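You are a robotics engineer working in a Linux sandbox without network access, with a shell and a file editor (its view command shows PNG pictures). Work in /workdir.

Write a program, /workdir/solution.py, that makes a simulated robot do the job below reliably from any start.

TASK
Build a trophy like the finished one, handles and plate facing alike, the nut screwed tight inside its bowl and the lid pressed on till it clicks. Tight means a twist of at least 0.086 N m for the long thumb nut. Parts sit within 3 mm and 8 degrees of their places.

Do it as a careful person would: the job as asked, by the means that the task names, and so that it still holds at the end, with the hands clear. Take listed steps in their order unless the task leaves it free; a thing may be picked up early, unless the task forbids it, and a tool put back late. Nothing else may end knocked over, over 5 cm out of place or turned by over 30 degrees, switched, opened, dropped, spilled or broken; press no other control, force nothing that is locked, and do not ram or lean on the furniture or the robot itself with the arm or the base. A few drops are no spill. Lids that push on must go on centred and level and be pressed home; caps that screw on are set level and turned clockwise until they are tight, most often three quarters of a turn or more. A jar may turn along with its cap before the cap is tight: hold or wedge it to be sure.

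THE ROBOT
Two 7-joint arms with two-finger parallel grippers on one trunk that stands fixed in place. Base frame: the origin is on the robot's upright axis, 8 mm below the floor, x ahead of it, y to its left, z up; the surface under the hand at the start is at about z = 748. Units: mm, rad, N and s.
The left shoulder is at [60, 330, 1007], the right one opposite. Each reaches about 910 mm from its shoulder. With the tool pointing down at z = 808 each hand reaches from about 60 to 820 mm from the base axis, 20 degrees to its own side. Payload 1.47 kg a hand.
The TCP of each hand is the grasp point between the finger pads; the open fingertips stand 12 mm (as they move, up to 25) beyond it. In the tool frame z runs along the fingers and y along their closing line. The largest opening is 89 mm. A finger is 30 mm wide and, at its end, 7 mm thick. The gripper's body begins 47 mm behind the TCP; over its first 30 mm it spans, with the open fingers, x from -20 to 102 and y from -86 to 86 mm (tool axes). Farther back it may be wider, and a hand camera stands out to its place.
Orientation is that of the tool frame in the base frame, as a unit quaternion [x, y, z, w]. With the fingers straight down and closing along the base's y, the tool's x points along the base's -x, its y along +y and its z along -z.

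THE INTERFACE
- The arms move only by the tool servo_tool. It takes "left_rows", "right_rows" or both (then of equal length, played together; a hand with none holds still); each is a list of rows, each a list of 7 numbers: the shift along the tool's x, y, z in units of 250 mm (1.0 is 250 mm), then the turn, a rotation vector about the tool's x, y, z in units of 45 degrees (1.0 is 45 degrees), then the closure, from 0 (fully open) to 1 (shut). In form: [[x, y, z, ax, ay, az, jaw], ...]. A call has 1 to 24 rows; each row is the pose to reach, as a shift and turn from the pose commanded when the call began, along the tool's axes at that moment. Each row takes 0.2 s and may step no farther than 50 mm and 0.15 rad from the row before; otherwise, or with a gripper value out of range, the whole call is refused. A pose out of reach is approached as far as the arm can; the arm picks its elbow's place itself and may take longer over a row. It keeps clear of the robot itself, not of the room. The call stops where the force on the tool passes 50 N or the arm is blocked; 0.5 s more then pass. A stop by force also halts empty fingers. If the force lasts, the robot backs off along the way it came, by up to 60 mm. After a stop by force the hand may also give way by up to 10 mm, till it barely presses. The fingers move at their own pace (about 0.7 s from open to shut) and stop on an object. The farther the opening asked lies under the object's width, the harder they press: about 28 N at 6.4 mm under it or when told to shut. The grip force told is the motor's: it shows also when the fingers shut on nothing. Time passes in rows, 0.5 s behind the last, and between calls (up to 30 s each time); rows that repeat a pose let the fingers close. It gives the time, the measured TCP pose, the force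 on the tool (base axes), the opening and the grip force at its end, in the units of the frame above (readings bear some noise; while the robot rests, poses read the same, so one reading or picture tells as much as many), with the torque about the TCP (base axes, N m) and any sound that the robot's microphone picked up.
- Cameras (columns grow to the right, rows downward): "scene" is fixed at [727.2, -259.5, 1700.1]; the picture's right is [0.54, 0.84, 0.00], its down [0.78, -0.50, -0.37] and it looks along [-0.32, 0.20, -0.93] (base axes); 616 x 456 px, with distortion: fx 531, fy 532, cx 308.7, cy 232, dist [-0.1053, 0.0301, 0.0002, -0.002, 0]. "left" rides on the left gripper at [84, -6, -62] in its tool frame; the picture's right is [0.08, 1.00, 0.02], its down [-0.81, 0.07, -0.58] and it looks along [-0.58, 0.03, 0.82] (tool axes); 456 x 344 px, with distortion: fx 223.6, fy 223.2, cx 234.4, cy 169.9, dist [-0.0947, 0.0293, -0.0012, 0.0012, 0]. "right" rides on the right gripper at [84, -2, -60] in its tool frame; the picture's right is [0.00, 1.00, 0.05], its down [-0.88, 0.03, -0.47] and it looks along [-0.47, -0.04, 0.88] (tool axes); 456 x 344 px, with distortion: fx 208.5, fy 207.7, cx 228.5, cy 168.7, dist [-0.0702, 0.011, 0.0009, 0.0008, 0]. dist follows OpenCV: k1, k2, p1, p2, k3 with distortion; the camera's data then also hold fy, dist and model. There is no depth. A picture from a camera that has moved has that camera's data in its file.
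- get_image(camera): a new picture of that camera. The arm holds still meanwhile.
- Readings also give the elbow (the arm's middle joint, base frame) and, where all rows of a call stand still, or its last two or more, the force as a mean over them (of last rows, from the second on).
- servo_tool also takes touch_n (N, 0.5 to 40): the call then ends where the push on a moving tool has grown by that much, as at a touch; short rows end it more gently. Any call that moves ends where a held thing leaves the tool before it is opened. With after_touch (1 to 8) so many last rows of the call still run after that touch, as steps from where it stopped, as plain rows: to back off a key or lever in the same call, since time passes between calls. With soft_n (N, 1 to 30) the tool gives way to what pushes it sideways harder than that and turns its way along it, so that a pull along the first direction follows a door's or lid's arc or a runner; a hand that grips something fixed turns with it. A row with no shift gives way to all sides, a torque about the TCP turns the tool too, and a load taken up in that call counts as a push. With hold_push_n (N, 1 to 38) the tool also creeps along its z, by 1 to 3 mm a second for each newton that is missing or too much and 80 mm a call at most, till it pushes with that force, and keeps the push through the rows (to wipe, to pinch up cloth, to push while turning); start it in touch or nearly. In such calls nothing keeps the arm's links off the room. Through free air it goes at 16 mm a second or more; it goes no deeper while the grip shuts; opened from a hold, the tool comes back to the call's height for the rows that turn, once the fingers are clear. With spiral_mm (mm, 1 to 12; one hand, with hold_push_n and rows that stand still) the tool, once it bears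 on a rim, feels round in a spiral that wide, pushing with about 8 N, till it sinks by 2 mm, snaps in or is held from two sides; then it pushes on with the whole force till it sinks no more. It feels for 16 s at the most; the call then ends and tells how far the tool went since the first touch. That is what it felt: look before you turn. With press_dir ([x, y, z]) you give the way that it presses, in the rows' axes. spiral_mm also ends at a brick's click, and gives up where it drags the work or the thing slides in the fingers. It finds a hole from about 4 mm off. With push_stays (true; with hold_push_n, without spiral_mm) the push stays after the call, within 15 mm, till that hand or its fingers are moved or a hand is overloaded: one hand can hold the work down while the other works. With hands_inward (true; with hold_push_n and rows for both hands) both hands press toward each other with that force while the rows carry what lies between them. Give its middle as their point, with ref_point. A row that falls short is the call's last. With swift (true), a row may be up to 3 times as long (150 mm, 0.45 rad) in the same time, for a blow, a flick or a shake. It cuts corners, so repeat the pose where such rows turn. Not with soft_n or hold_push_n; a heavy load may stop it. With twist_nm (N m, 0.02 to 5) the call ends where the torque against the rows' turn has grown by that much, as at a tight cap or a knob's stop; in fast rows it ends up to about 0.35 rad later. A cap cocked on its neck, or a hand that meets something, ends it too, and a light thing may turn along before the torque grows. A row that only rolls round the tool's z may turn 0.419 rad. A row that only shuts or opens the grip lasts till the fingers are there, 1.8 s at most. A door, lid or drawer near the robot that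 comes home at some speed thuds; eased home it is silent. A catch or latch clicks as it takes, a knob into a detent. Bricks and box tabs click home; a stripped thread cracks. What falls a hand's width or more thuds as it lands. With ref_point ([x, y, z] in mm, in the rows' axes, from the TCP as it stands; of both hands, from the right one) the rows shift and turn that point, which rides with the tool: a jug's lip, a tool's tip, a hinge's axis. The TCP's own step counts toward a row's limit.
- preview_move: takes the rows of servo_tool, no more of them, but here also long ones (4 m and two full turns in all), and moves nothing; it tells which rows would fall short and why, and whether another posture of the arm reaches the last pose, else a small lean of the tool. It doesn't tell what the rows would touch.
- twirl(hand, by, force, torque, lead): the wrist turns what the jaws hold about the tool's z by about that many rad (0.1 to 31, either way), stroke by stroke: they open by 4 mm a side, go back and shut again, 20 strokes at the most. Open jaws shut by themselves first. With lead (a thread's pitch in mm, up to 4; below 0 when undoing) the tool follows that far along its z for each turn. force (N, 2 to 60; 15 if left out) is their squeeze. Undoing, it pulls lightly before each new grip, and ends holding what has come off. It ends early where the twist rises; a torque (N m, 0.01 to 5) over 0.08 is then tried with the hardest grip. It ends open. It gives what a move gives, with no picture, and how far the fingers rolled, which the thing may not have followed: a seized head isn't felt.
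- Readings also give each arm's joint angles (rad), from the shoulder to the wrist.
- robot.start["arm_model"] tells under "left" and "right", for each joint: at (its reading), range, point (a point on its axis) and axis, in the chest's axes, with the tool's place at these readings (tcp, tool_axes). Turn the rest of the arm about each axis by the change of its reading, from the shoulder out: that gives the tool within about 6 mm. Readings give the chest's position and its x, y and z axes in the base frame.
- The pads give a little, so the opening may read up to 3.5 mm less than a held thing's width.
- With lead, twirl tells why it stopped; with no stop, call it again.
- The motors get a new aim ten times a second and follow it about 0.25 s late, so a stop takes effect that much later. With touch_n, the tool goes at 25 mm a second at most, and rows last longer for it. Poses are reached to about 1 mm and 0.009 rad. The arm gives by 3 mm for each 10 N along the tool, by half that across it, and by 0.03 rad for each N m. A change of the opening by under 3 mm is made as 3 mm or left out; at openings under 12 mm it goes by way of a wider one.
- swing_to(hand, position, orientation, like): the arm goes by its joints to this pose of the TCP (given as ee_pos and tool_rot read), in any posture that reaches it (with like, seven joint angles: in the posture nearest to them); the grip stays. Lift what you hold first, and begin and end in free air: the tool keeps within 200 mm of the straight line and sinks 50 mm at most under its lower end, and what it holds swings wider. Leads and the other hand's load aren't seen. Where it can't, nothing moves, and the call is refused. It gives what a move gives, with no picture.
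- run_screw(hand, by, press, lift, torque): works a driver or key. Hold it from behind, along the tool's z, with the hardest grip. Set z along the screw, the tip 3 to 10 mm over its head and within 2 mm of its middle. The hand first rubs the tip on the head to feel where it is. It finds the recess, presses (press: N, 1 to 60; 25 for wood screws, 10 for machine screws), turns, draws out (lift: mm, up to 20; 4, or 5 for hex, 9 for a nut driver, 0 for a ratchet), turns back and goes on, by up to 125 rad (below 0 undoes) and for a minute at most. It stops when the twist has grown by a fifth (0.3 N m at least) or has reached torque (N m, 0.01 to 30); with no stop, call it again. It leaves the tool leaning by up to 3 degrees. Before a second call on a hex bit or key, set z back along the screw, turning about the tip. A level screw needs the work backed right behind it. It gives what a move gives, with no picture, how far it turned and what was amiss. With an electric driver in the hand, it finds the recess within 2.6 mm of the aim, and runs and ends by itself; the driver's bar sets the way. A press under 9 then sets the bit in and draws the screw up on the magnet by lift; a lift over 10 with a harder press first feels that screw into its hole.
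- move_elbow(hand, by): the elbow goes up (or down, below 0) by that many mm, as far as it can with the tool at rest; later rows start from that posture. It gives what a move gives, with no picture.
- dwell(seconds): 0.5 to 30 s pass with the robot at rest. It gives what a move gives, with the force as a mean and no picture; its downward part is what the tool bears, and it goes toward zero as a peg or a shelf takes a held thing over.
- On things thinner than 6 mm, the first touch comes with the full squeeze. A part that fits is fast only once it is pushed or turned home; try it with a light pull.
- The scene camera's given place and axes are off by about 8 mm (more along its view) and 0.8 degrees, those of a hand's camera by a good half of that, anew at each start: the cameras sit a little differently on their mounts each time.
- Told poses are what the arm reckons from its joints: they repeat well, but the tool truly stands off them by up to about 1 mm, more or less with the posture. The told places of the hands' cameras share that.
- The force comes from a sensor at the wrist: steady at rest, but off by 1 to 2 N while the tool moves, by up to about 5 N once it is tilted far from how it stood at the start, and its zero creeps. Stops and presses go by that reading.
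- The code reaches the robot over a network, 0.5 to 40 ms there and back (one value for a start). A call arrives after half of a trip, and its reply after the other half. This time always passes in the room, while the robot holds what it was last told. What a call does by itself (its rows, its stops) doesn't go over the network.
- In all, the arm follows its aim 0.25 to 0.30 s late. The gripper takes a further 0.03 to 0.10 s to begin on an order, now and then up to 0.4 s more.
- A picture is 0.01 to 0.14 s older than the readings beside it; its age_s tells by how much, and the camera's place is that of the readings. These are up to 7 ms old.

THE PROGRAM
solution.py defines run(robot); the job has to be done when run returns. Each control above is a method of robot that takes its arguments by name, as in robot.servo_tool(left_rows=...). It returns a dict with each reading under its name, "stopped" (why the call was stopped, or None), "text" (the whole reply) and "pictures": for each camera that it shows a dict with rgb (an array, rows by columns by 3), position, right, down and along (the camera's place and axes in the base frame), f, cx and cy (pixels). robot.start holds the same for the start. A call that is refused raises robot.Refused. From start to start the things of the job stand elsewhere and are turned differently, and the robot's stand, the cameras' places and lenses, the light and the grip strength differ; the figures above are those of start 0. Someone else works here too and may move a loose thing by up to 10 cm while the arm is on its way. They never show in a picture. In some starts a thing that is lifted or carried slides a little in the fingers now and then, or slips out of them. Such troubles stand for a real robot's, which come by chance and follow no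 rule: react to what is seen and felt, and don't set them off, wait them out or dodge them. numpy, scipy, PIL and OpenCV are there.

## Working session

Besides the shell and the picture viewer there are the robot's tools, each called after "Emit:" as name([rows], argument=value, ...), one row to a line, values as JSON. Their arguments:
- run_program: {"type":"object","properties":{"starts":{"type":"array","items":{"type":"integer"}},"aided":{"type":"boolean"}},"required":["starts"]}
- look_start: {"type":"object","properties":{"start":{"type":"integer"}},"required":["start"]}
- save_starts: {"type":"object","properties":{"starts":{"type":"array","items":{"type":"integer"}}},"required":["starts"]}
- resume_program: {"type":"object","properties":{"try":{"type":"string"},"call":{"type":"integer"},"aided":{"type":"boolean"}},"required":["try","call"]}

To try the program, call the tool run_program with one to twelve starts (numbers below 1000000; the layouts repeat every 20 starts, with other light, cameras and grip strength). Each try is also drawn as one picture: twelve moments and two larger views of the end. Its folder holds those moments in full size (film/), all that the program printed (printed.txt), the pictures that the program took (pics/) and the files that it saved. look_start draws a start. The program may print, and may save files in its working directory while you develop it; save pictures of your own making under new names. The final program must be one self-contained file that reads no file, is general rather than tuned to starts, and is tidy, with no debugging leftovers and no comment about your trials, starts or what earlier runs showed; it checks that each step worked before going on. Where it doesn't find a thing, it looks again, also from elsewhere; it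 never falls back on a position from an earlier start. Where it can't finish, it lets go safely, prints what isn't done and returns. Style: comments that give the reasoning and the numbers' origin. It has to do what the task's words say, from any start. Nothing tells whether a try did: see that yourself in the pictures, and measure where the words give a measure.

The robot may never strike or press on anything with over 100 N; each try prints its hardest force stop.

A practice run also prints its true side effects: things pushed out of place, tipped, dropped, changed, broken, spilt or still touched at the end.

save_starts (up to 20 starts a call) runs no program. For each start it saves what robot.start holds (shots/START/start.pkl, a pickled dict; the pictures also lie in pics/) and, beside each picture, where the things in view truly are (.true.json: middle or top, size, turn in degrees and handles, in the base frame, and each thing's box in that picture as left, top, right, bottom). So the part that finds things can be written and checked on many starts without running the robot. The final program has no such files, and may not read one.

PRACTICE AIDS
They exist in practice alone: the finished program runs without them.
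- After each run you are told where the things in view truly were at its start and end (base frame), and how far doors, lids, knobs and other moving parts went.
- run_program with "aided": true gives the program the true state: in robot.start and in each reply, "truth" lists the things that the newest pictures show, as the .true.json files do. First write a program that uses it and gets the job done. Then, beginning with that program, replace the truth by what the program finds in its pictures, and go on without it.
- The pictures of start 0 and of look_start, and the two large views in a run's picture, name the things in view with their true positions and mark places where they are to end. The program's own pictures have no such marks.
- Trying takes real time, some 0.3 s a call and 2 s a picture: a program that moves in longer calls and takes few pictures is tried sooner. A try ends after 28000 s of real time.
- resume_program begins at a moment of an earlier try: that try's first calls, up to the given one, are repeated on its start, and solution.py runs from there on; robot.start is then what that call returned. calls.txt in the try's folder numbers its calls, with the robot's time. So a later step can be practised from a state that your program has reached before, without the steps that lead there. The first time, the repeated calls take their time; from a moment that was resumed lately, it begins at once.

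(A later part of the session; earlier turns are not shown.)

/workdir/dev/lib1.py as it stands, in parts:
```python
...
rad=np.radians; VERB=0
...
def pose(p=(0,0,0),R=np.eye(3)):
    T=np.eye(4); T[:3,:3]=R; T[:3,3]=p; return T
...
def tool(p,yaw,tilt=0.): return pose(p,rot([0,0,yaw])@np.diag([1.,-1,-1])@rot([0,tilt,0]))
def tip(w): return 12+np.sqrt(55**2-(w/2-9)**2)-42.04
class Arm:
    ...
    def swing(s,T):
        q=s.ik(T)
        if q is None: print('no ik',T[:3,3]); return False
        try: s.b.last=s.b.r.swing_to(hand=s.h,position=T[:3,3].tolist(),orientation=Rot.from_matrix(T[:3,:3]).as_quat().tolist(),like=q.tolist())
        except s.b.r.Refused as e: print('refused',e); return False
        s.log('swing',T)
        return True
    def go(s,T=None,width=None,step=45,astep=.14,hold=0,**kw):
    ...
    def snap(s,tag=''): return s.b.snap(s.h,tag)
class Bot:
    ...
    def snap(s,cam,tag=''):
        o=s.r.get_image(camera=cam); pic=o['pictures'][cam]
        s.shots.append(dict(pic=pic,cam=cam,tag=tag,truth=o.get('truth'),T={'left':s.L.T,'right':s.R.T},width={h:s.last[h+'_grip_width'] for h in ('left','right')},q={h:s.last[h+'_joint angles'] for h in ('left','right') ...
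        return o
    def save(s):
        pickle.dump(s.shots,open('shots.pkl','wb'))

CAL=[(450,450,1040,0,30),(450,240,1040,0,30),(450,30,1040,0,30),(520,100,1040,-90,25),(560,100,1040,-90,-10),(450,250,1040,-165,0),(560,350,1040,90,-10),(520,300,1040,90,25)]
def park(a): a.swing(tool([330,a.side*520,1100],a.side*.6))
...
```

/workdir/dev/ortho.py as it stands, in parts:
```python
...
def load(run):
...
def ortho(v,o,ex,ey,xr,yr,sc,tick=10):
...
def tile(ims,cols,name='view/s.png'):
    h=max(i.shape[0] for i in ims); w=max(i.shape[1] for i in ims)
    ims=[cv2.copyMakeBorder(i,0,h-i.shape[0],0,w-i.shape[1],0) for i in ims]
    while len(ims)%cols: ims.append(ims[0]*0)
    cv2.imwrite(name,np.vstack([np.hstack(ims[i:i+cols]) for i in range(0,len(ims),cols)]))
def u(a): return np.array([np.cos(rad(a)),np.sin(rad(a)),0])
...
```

View /workdir/view/s.png

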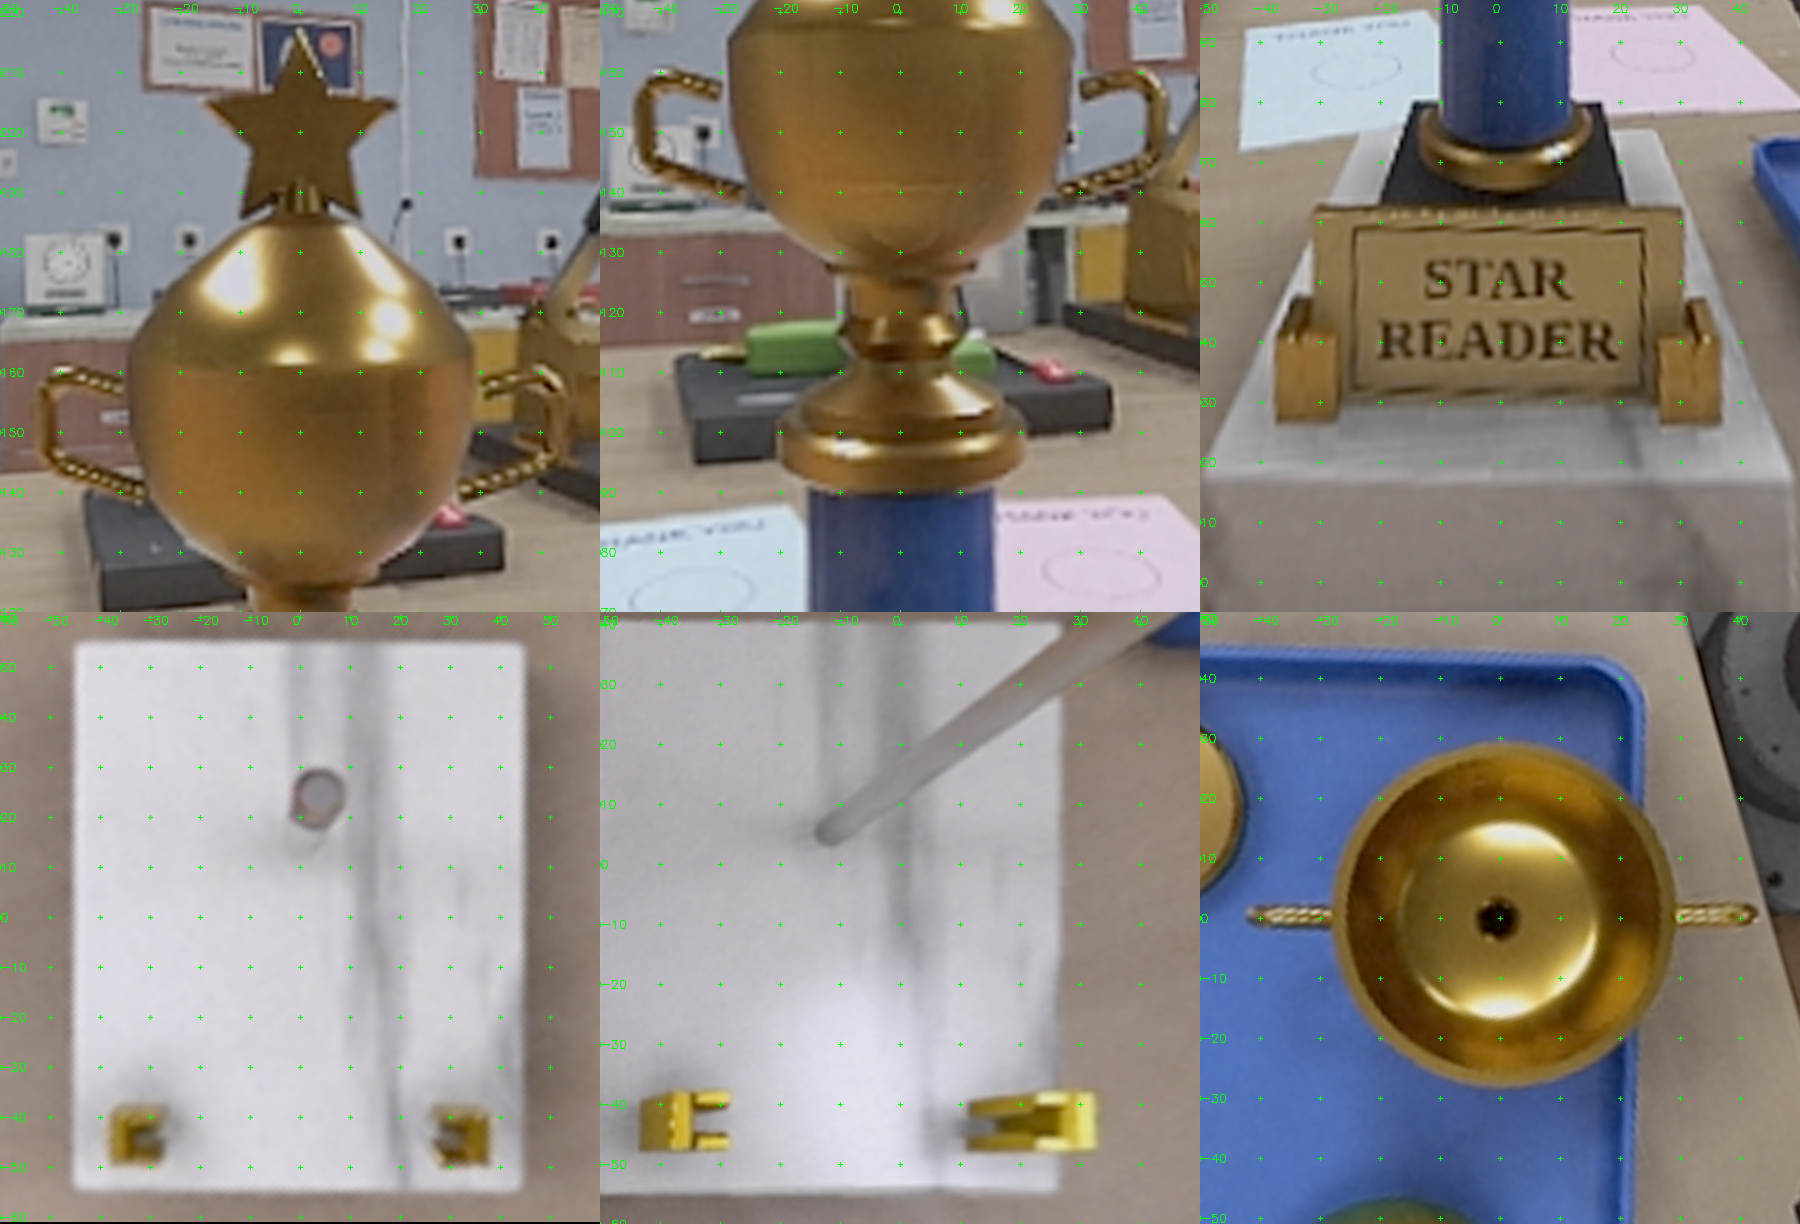

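```bash
cd /workdir; python3 - <<'E'
import sys; sys.path.insert(0,'dev')
from ortho import *
S=load('runs/006_start13')
z=731; B=np.array([609,-8,z])
def face(i,c,r,sc):
    v=S[i]['v']; d=np.array(c)-v.T[:3,3]; d/=np.linalg.norm(d); ex=np.cross(d,Z); ex/=np.linalg.norm(ex); ey=np.cross(ex,d)
    print(i,'elev',np.degrees(np.arcsin(-d[2])).round(1),'dist',np.linalg.norm(np.array(c)-v.T[:3,3]).round())
    return ortho(v,c,ex,ey,(-r,r),(-r,r),sc)
ims=[face(31,[610,-334,z+8],30,6),face(32,[610,-334,z+8],30,6),face(33,[610,-334,z+8],30,6),
face(29,B+u(165)*14+Z*140,20,9),face(30,B+u(165)*14+Z*140,20,9),
face(12,[549,224,z+16],30,6),face(13,[549,224,z+28],30,6),face(17,[482,260,z+30],40,4.5),face(16,[482,260,z+50],30,6),face(15,[442,180,z+22],50,3.6),
face(34,[497,-158,z+20],40,4.5),face(35,[497,-158,z+20],40,4.5),ortho(S[36]['v'],[595,-245,z+12],u(0),u(90),(-30,30),(-30,30),6)]
for i,sg in ((12,1),(31,-1)):
    T=S[i]['T'][S[i]['cam']]
    ims.append(ortho(S[i]['v'],T[:3,3]+T[:3,1]*44.4*sg,T[:3,0],T[:3,2],(-36,36),(-52,20),5))
    ims[-1]=(255*(ims[-1]/255.)**.7).astype(np.uint8)
tile(ims,5)
E
```

```text
31 elev 52.1 dist 144.0
32 elev 52.7 dist 145.0
33 elev 87.3 dist 144.0
29 elev 41.5 dist 180.0
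30 elev 44.9 dist 168.0
12 elev 58.6 dist 151.0
13 elev 87.7 dist 140.0
17 elev 44.7 dist 177.0
16 elev 87.5 dist 138.0
15 elev 43.6 dist 150.0
34 elev 56.9 dist 153.0
35 elev 57.2 dist 154.0
```

View /workdir/view/s.png

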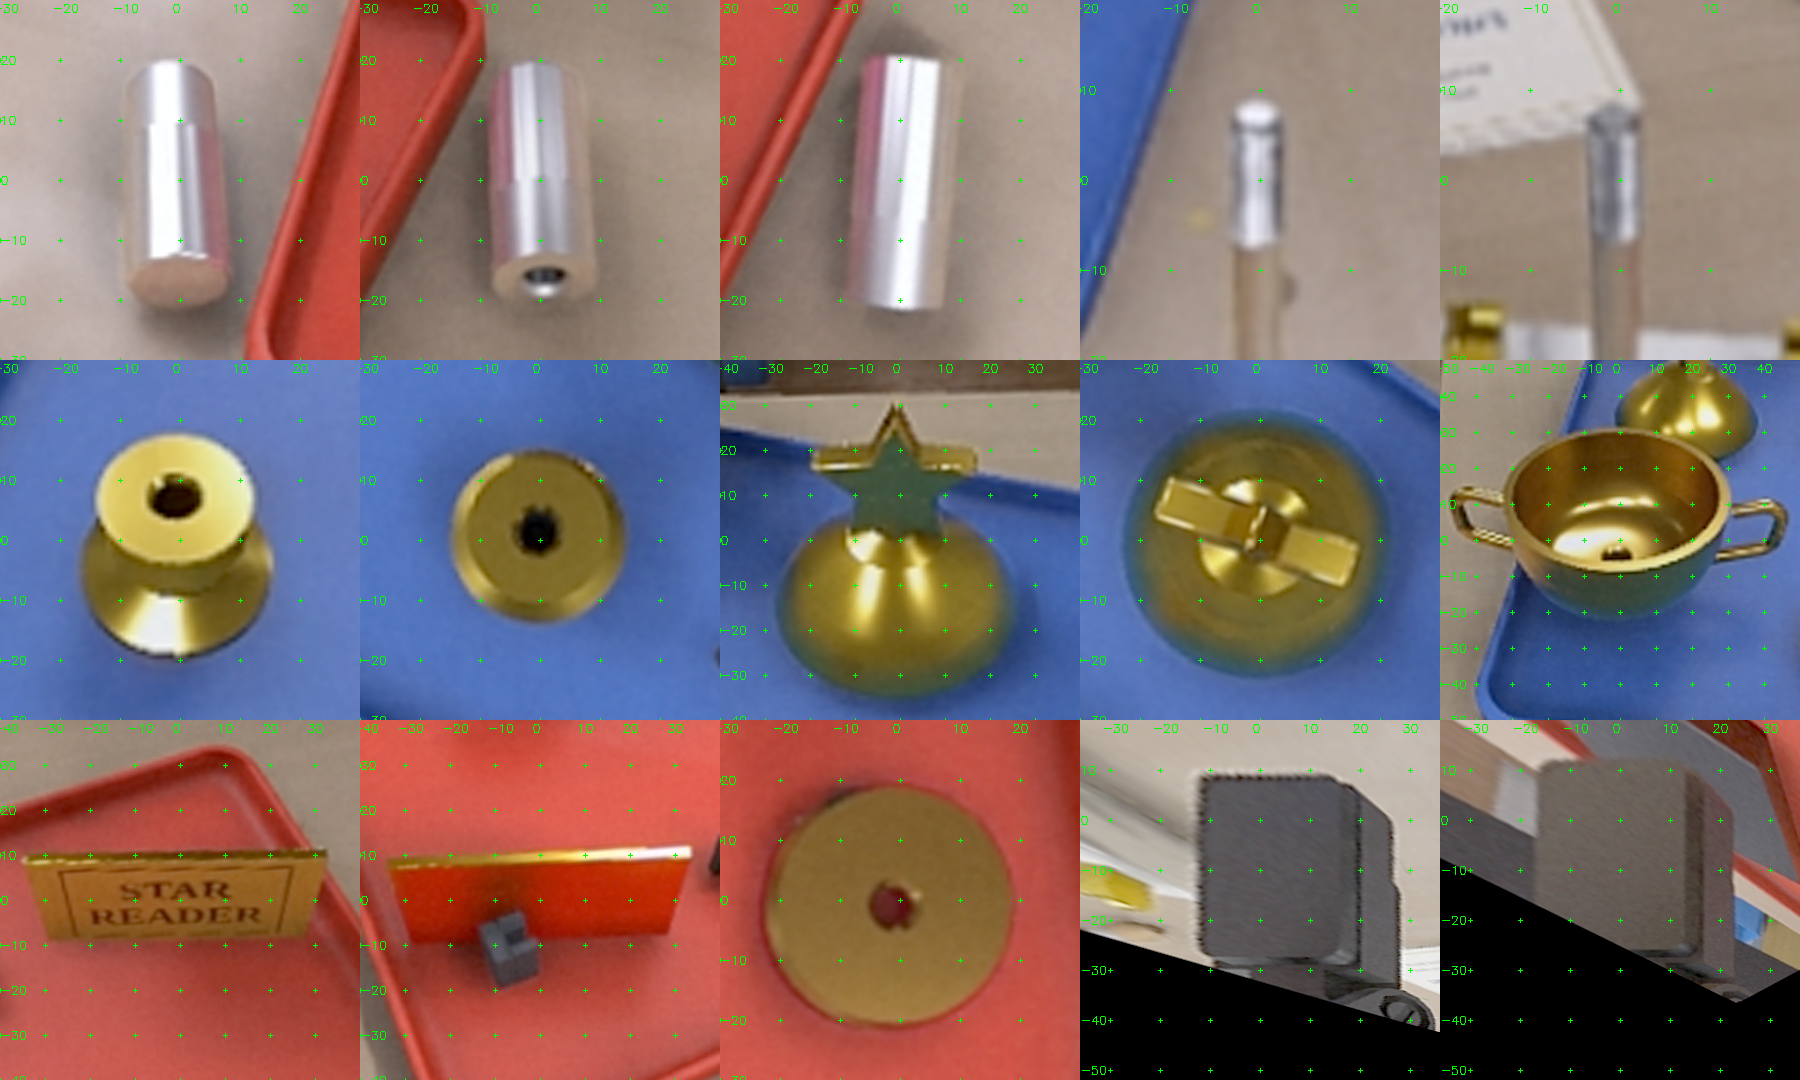

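```bash
cd /workdir
cat dev/lib1.py > solution.py; cat >> solution.py <<'E'
VERB=1
def run(robot):
    b=Bot(robot); L,R=b.L,b.R
    park(L); park(R)
    z=743; B=np.array([501,15,z]); by=rad(-128); u=lambda a:np.array([np.cos(a),np.sin(a),0])
    rod=B+14*u(by+np.pi/2)
    up=lambda T,h=1000: pose([0,0,h-T[2,3]])@T
    def at(p,w,yaw,tilt=0): return tool(p,yaw,tilt)@pose([0,0,-tip(w)])
    def pick(a,p,w,yaw,tilt=0):
        print('PICK',p)
        T=at(p,w,yaw,tilt); a.go(width=min(89,w+16)); a.swing(up(T)); a.go(pose([0,0,20])@T); a.go(T,touch_n=8); a.go(width=0); a.go(up(T))
    pick(R,[442,-238,z+4+22],3,rad(13),rad(28))
    T=at(B-43*u(by+np.pi/2)+[0,0,30+22],3,by,rad(28)); R.swing(up(T)); R.go(pose([0,0,22])@T); R.snap('plate')
    R.go(pose([0,0,-2])@T,touch_n=4); R.snap('plate')
    R.go(width=14); R.go(up(T))
    for a,p,w,yaw,yaw2,g,seat in ((R,[488,-148],54,None,by+np.pi,3,30),(R,[415,-74],41,0,0,2,44),(R,[376,-163],31,0,0,28,52),(L,[406,315],41,0,0,2,94),(L,[429,233],34,0,0,2,102),(L,[479,270],58,None,by+np.pi,20,126)):
        if yaw is None:
            t=[t for t in robot.start['truth'] if np.hypot(*(np.array(t['centre'][:2])-p))<5][0]; yaw=rad((t['yaw']+90)%180-90)
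        if a is L and seat==94: park(R)
        pick(a,[*p,z+4+g],w,yaw)
        T=at(rod+[0,0,149+g],w,yaw2); a.swing(up(T)); a.go(pose([0,0,5])@T); a.snap('over')
        o=a.go(pose([0,0,-10])@T,touch_n=4)
        if o['stopped']: a.go(hold_push_n=6,spiral_mm=4)
        a.go(pose([0,0,seat-149-2])@T,touch_n=5); a.snap('down')
        a.go(width=w+12); a.go(up(T))
    pick(L,[430,190,z+4+28],16,0)
    T=at(rod+[0,0,149+28],16,0); L.swing(up(T)); L.go(pose([0,0,5])@T); L.snap('over')
    L.go(pose([0,0,-10])@T,touch_n=4); L.snap('down')
    b.save()
E
```

```text
(no output)
```

Emit:
run_program(starts=[14], aided=true)

```text
start 14: the program ran to its end; ended at 212 s after 114 calls; force stops 0; side effects: none; picture: runs/007_start14/film.png
truly, at the start (base frame, mm): marble trophy base middle [501.0, 15.0, 817.0], turned -128.0 degrees; trophy plate middle [442.0, -238.0, 763.0], turned 13.0 degrees; trophy plinth middle [488.0, -148.0, 754.0], turned -154.0 degrees; trophy collar middle [415.0, -74.0, 751.0], turned 51.0 degrees; trophy column middle [376.0, -163.0, 768.0], turned 25.0 degrees; trophy collar middle [406.0, 315.0, 751.0], turned -26.0 degrees; trophy stem middle [429.0, 233.0, 759.0], turned -30.0 degrees; trophy bowl middle [479.0, 270.0, 765.0], turned 134.0 degrees; long thumb nut middle [430.0, 190.0, 767.0], turned -11.0 degrees; star lid middle [509.0, 178.0, 777.0], turned -100.0 degrees; red trophy parts tray middle [437.0, -162.0, 752.0], turned -117.0 degrees; blue trophy parts tray middle [459.0, 239.0, 750.0], turned -83.0 degrees; paint brush middle [587.0, -186.0, 748.0], turned 83.0 degrees; paint brush middle [626.0, -170.0, 748.0], turned 88.0 degrees; blunt pencil middle [516.0, -416.0, 747.0], turned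 124.0 degrees; wooden door plaque middle [738.0, -139.0, 749.0], turned 83.0 degrees
truly, at the end (base frame, mm): marble trophy base middle [501.0, 15.0, 817.0], turned -128.0 degrees; trophy plate middle [468.0, 41.0, 789.0], turned -128.0 degrees; trophy plinth middle [512.0, 7.0, 780.0], turned -124.0 degrees; trophy collar middle [415.0, -73.0, 751.0], turned 51.0 degrees; trophy column middle [513.0, 7.0, 808.0], turned 30.0 degrees; trophy collar middle [419.0, 341.0, 756.0], turned 55.0 degrees; trophy stem middle [463.0, 7.0, 786.0], turned 144.0 degrees; trophy bowl middle [619.0, -21.0, 761.0], turned -133.0 degrees; long thumb nut middle [390.0, 196.0, 755.0], turned -65.0 degrees; star lid middle [489.0, 181.0, 777.0], turned -107.0 degrees; red trophy parts tray middle [437.0, -162.0, 752.0], turned -117.0 degrees; paint brush middle [587.0, -186.0, 748.0], turned 83.0 degrees; paint brush middle [626.0, -170.0, 748.0], turned 88.0 degrees; award card middle [721.0, 61.0, 745.0], turned -93.0 degrees; award card middle [721.0, 61.0, 744.0], turned -95.0 degrees; award card middle [721.0, 61.0, 743.0], turned -97.0 degrees
wo sides; the commanded pose is now the measured one']
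196.0 go left [506.5  -0.5 927.3] err [-5.53 -6.88 19.11] [-22.32   4.69   1.83] stop=stopped in row 1 (left hand): the force on the tool changed by as much as was asked; the commanded pose now lies on the row's line, as far along as the tool got F[-1.1  0.   0.4] M[-0.04 -0.06 -0.01] w56.0 g25.8 q[0.59 0.31 0.04 1.76 0.01 1.06 1.54] ["stopped in row 1 (left hand): the force on the tool changed by as much as was asked; the commanded pose now lies on the row's line, as far along as the tool got"]
196.9 go left [506.5  -0.5 927.3] err [0. 0. 0.] [0. 0. 0.] stop=None F[-0.5  0.3 -0.3] M[-0.05 -0.07 -0.01] w69.6 g0.1 q[0.59 0.31 0.04 1.76 0.01 1.06 1.54] 
197.9 go left [511.4   6.2 999.1] err [-0.63 -0.18 -0.9 ] [ 3.55 -2.72  1.83] stop=None F[-0.1  0.2 -0.4] M[-0.03 -0.02 -0.01] w69.6 g0.2 q[ 0.59  0.27  0.04  1.6  -0.02  1.26  1.54] 
PICK [430, 190, 775]
199.0 go left [ 511.3    6.4 1000.3] err [-0.1  0.2  1.2] [0. 0. 0.] stop=None F[-0.3  0.3 -0.1] M[-0.04 -0.04 -0.01] w31.6 g0.1 q[ 0.59  0.27  0.04  1.6  -0.02  1.27  1.54] 
201.1 swing left [430.6 190.2 999.9] err [ 0.6  0.2 -0.1] [ 0. -6.  4.] stop=None F[ 0.   0.3 -0.2] M[-0.05  0.   -0.01] w31.6 g0.0 q[ 0.35 -0.27  0.01  2.23  0.    1.18  0.36] 
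202.5 go left [428.7 189.6 820.2] err [-1.3  -0.4   0.25] [-4.  6. -6.] stop=None F[0.1 0.5 0. ] M[-0.08  0.02 -0.01] w31.6 g0.0 q[0.34 0.01 0.02 2.5  0.01 0.63 0.35] 
203.8 go left [430.1 190.8 799.8] err [ 0.1   0.8  -0.15] [4. 0. 4.] stop=None F[-0.2  0.5  0.1] M[-0.08 -0.04  0.  ] w31.6 g0.1 q[ 0.34  0.07  0.02  2.52 -0.01  0.56  0.37] 
205.0 go left [429.6 190.  799.7] err [-0.5 -0.8 -0.1] [0. 0. 0.] stop=None F[-0.2  0.6  0. ] M[-0.09 -0.04 -0.01] w0.0 g21.9 q[ 0.34  0.07  0.02  2.52 -0.01  0.56  0.37] 
206.6 go left [ 430.   190.9 1001.3] err [0.  0.9 1.3] [-2. -2. -6.] stop=None F[-0.3  0.4  0. ] M[-0.06 -0.04 -0.01] w0.0 g20.7 q[ 0.33 -0.27  0.02  2.22  0.01  1.19  0.35] 
208.8 swing left [512.6   6.5 999.5] err [ 0.57  0.12 -0.5 ] [-2.  2.  2.] stop=None F[-0.2  0.5 -0.3] M[-0.09 -0.03 -0.01] w0.0 g21.6 q[ 0.6   0.28  0.02  1.6  -0.    1.27  0.62] 
210.6 go left [511.3   6.2 950.1] err [-0.73 -0.18  0.15] [-2.  2.  2.] stop=None F[-0.2  0.1  0. ] M[-0.03 -0.03  0.01] w0.0 g21.4 q[ 0.6   0.3   0.02  1.71 -0.01  1.13  0.63] 
211.8 go left [512.7   5.8 935.3] err [ 0.67 -0.58  0.35] [ 6. -4.  0.] stop=None F[-0.1  0.3  0.1] M[-0.04 -0.01 -0.01] w0.0 g20.6 q[ 0.61  0.31  0.02  1.73 -0.02  1.1   0.63]
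```

```bash
cd /workdir; cat > dev/short.sh <<'E'
sed -E -e 's/; the commanded pose (now lies on the row.s line, as far along as the tool got|is now the measured one)//g' -e 's/the force on the tool changed by as much as was asked/TOUCH/g' -e 's/ M\[[^]]*\]//' -e 's/ q\[[^]]*\]//' -e 's/stop=None //' -e 's/stopped in row [0-9]+ \((left|right) hand\)://g' -e 's/ +/ /g' "$@"
E
sh dev/short.sh runs/007_start14/printed.txt | grep -v swing | awk '/PICK/{n=0} {n++} n==1||n==4||n==5||n==6||(n>7&&n<11)' | cut -c1-330 | head -44
```

```text
PICK [442, -238, 769]
13.2 go right [ 429.7 -241.8 790.3] err [-1.12 -1.22 -0.28] [-2.11 -5.9 -0.27] F[-0.7 -0.1 0.2] w18.8 g0.0 
14.1 go right [ 430.2 -241. 790.5] err [0.5 0.8 0.2] [0. 0. 0.] F[-0.2 0. 0.3] w2.4 g22.9 
15.7 go right [ 431.2 -240.7 1000.3] err [ 0.38 -0.12 0.3 ] [ 1.51 0.86 -1.29] F[0.2 0.1 0.5] w2.4 g22.8 
20.6 go right [473.7 49.3 838. ] err [-0.48 -1.22 -0.58] [-2.08 0.79 2.36] F[-0.5 0.6 0.3] w2.4 g22.8 
22.5 go right [474.5 50.5 816.4] err [ 0.32 -0.02 1.82] [-4.68 1.68 2.58] stop= TOUCH F[-0.4 0.5 0.7] w2.4 g22.2 [" TOUCH"]
23.5 go right [474.5 50.5 816.3] err [ 0. 0. -0.1] [0. 0. 0.] F[-0.5 0.5 -0.1] w14.0 g0.1 
PICK [488, -148, 750]
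34.0 go right [ 487.7 -148. 771.5] err [-0.3 0. -0.43] [1.5 2.4 6.11] F[-0.4 0.4 0. ] w69.6 g0.1 
35.7 go right [ 487.7 -147.8 771.7] err [0. 0.2 0.2] [ 0.46 -1.95 -0. ] F[-0.5 0.2 0. ] w54.0 g25.6 
37.6 go right [ 487.9 -149. 1000.5] err [-0.1 -1. 0.5] [ 2.85 -3.45 -2.14] F[-0.4 -0.1 -0.4] w54.0 g25.9 
41.1 go right [511.4 6. 906.4] err [-0.63 -0.38 -0.53] [-0.92 -2.68 1.83] F[ 0.3 1. -0.3] w54.0 g25.6 
44.6 go right [511.8 6. 845.1] err [-0.23 -0.38 49.17] [-0.92 -2.68 1.83] stop= TOUCH F[-1.6 -1.3 1.5] w54.0 g26.0 [" TOUCH"]
45.5 go right [511.3 6.2 845.1] err [-0.5 0.2 0. ] [ 0.04 4.47 -0. ] F[ 0. 0. -0.3] w66.4 g0.0 
PICK [415, -74, 749]
53.8 go right [415.5 -72.2 778.1] err [0.5 1.8 5.36] [ 4. -4. 6.] stop= TOUCH F[-1.3 -0.2 2.5] w56.8 g0.1 [" TOUCH"]
55.0 go right [416.3 -74.6 779.3] err [ 0.8 -2.4 1.2] [ 0.01 0.01 -6. ] F[ 0. -1.8 4.8] w0.0 g19.9 
56.1 go right [414.9 -73.9 867.1] err [ -0.1 0.1 -132.9] [-4. -2. 0.] stop= the held thing left the tool F[ 0. 0.6 -0.1] w0.0 g17.5 [' the held thing left the tool']
60.0 go right [513.2 6.7 916.1] err [1.17 0.32 8.36] [ 4. -4. -4.] stop= TOUCH F[-0.1 0.1 0.4] w0.0 g16.8 [" TOUCH"]
77.2 go right [511.8 4.7 915.9] err [-1.4 -2. -0.2] [ 7.98 -8.02 2. ] F[1.7 2.8 5.8] w0.0 g16.7 ['the right tool went since the first touch: [-1.1, -1.6, 0.0]']
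78.2 go right [510.5 4. 915.9] err [ -1.53 -2.38 105.16] [ 8. -8. 0.] stop= TOUCH F[-0.6 0.6 1. ] w0.0 g16.6 [" TOUCH"]
PICK [376, -163, 775]
85.8 go right [ 376. -162.7 799.3] err [ 0. 0.3 -0.27] [-2. 2. 0.] F[-0.1 0.4 -0.3] w46.8 g0.0 
87.2 go right [ 376.2 -162.7 799.6] err [0.2 0. 0.3] [0. 0. 0.] F[0.1 0.2 0.1] w31.6 g25.7 
88.8 go right [ 374.8 -163.9 999.1] err [-1.2 -0.9 -0.9] [ 0. -2. 0.] F[ 0.1 0.2 -0.4] w31.6 g26.3 
92.7 go right [511.8 7.2 934.9] err [-0.23 0.82 0.33] [-6. 0. 0.] F[-0.5 -0.3 0. ] w31.6 g26.4 
96.8 go right [511.8 6.6 845.4] err [-0.23 0.22 -0.17] [ 2. -6. 0.] F[-0.1 0. 0.1] w31.6 g26.1 
97.8 go right [511.8 6.6 845.5] err [0. 0. 0.1] [0. 0. 0.] F[ 0. -0.1 0.2] w42.8 g0.1 
PICK [406, 315, 749]
107.0 go left [406.4 314.4 772.7] err [ 0.4 -0.6 -0.04] [ 2. -2. 4.] F[ 0.2 0.2 -0.1] w56.8 g0.0 
112.6 go left [406.9 314.9 773.2] err [0.5 0.5 0.5] [ 0. -2. 2.] F[0.4 0.8 1.7] w44.0 g26.0 
114.3 go left [406.6 315.2 999.7] err [ 0.6 0.2 -0.3] [-2. 6. 0.] F[-0.3 0.2 0.2] w0.0 g21.2 
119.7 go left [512.6 5.8 915.4] err [ 0.57 -0.58 7.66] [ 0. -2. 0.] stop= TOUCH F[0. 0.4 0.2] w0.0 g21.3 [" TOUCH"]
136.9 go left [511.7 4.8 915.5] err [-0.9 -1. 0.1] [ 1.99 -6. 6. ] F[0.6 4. 6.2] w0.0 g21.5 ['the left tool went since the first touch: [-1.0, -0.8, 0.0]']
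137.9 go left [511.4 4.9 915.5] err [-0.63 -1.48 54.76] [ 0. -10. 6.] stop= TOUCH F[-0.8 0.8 1.2] w0.0 g20.8 [" TOUCH"]
PICK [429, 233, 749]
147.3 go left [428.5 233.3 773.3] err [-0.5 0.3 -0.08] [-2. 2. -6.] F[-0.2 0.5 -0.3] w50.0 g0.0 
148.2 go left [430.3 234.2 777.3] err [1.8 0.9 4. ] [ 1.99 -4. 4. ] F[-0.6 2.7 8.9] w21.2 g26.0 
149.8 go left [428.9 232.2 995.9] err [-0.1 -0.8 -4.1] [-4. 8. -4.] F[-0.1 0.5 0. ] w21.2 g26.2 
153.3 go left [512.9 7.5 921.7] err [ 0.87 1.12 13.32] [0. 2. 0.] stop= TOUCH F[-0.2 0.3 0.1] w21.2 g26.0 [" TOUCH"]
170.6 go left [514.1 7.7 921.7] err [1.2 0.2 0. ] [-0. -4. -4.] F[-0.8 0. 5.3] w21.2 g25.9 ['the left tool went since the first touch: [1.0, 0.4, 0.0]']
171.5 go left [514.6 8.5 921.6] err [ 2.57 2.12 52.22] [ 0. -2. -4.] stop= TOUCH F[-0.2 0.3 0.1] w21.2 g25.8 [" TOUCH"]
PICK [479, 270, 767]
179.7 go left [479.3 269.5 789.1] err [ 0.3 -0.5 0.91] [-1.84 0.78 -0.11] F[-0.3 0.5 0.1] w74.0 g0.0 
```

View /workdir/runs/007_start14/film.png

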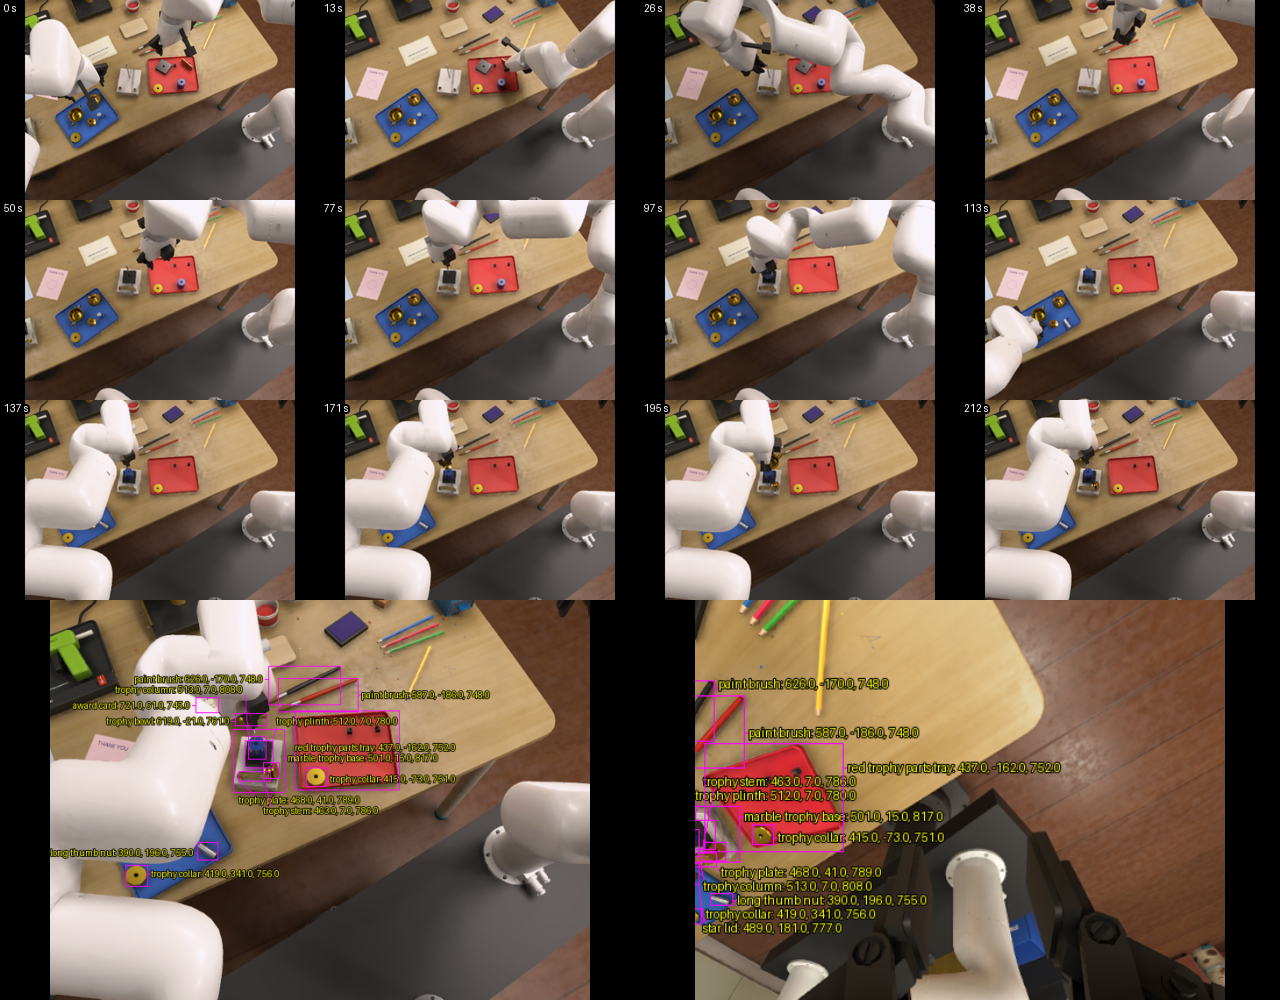

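```bash
cd /workdir
python3 - <<'E'
s=open('dev/lib1.py').read()
s=s[:s.index('CAL=[')]+'''CAL=[(380,470,1030,0,30),(380,250,1030,0,30),(380,30,1030,0,30),(560,120,1030,-90,10),(520,200,1030,-175,10),(560,330,1030,90,10)]
def park(a): a.swing(tool([300,a.side*520,1100],a.side*.6))
def survey(a):
    s=a.side
    for (x,y,z,yaw,tilt) in CAL:
        if a.swing(tool([x,s*y,z],s*rad(yaw),rad(tilt))): a.snap('cal')
'''
open('dev/lib1.py','w').write(s)
E
cat dev/lib1.py > solution.py; cat >> solution.py <<'E'
def run(robot):
    b=Bot(robot); L,R=b.L,b.R
    park(L); park(R); b.snap('scene','parked')
    survey(L); park(L); survey(R)
    b.save()
E
```

```text
(no output)
```

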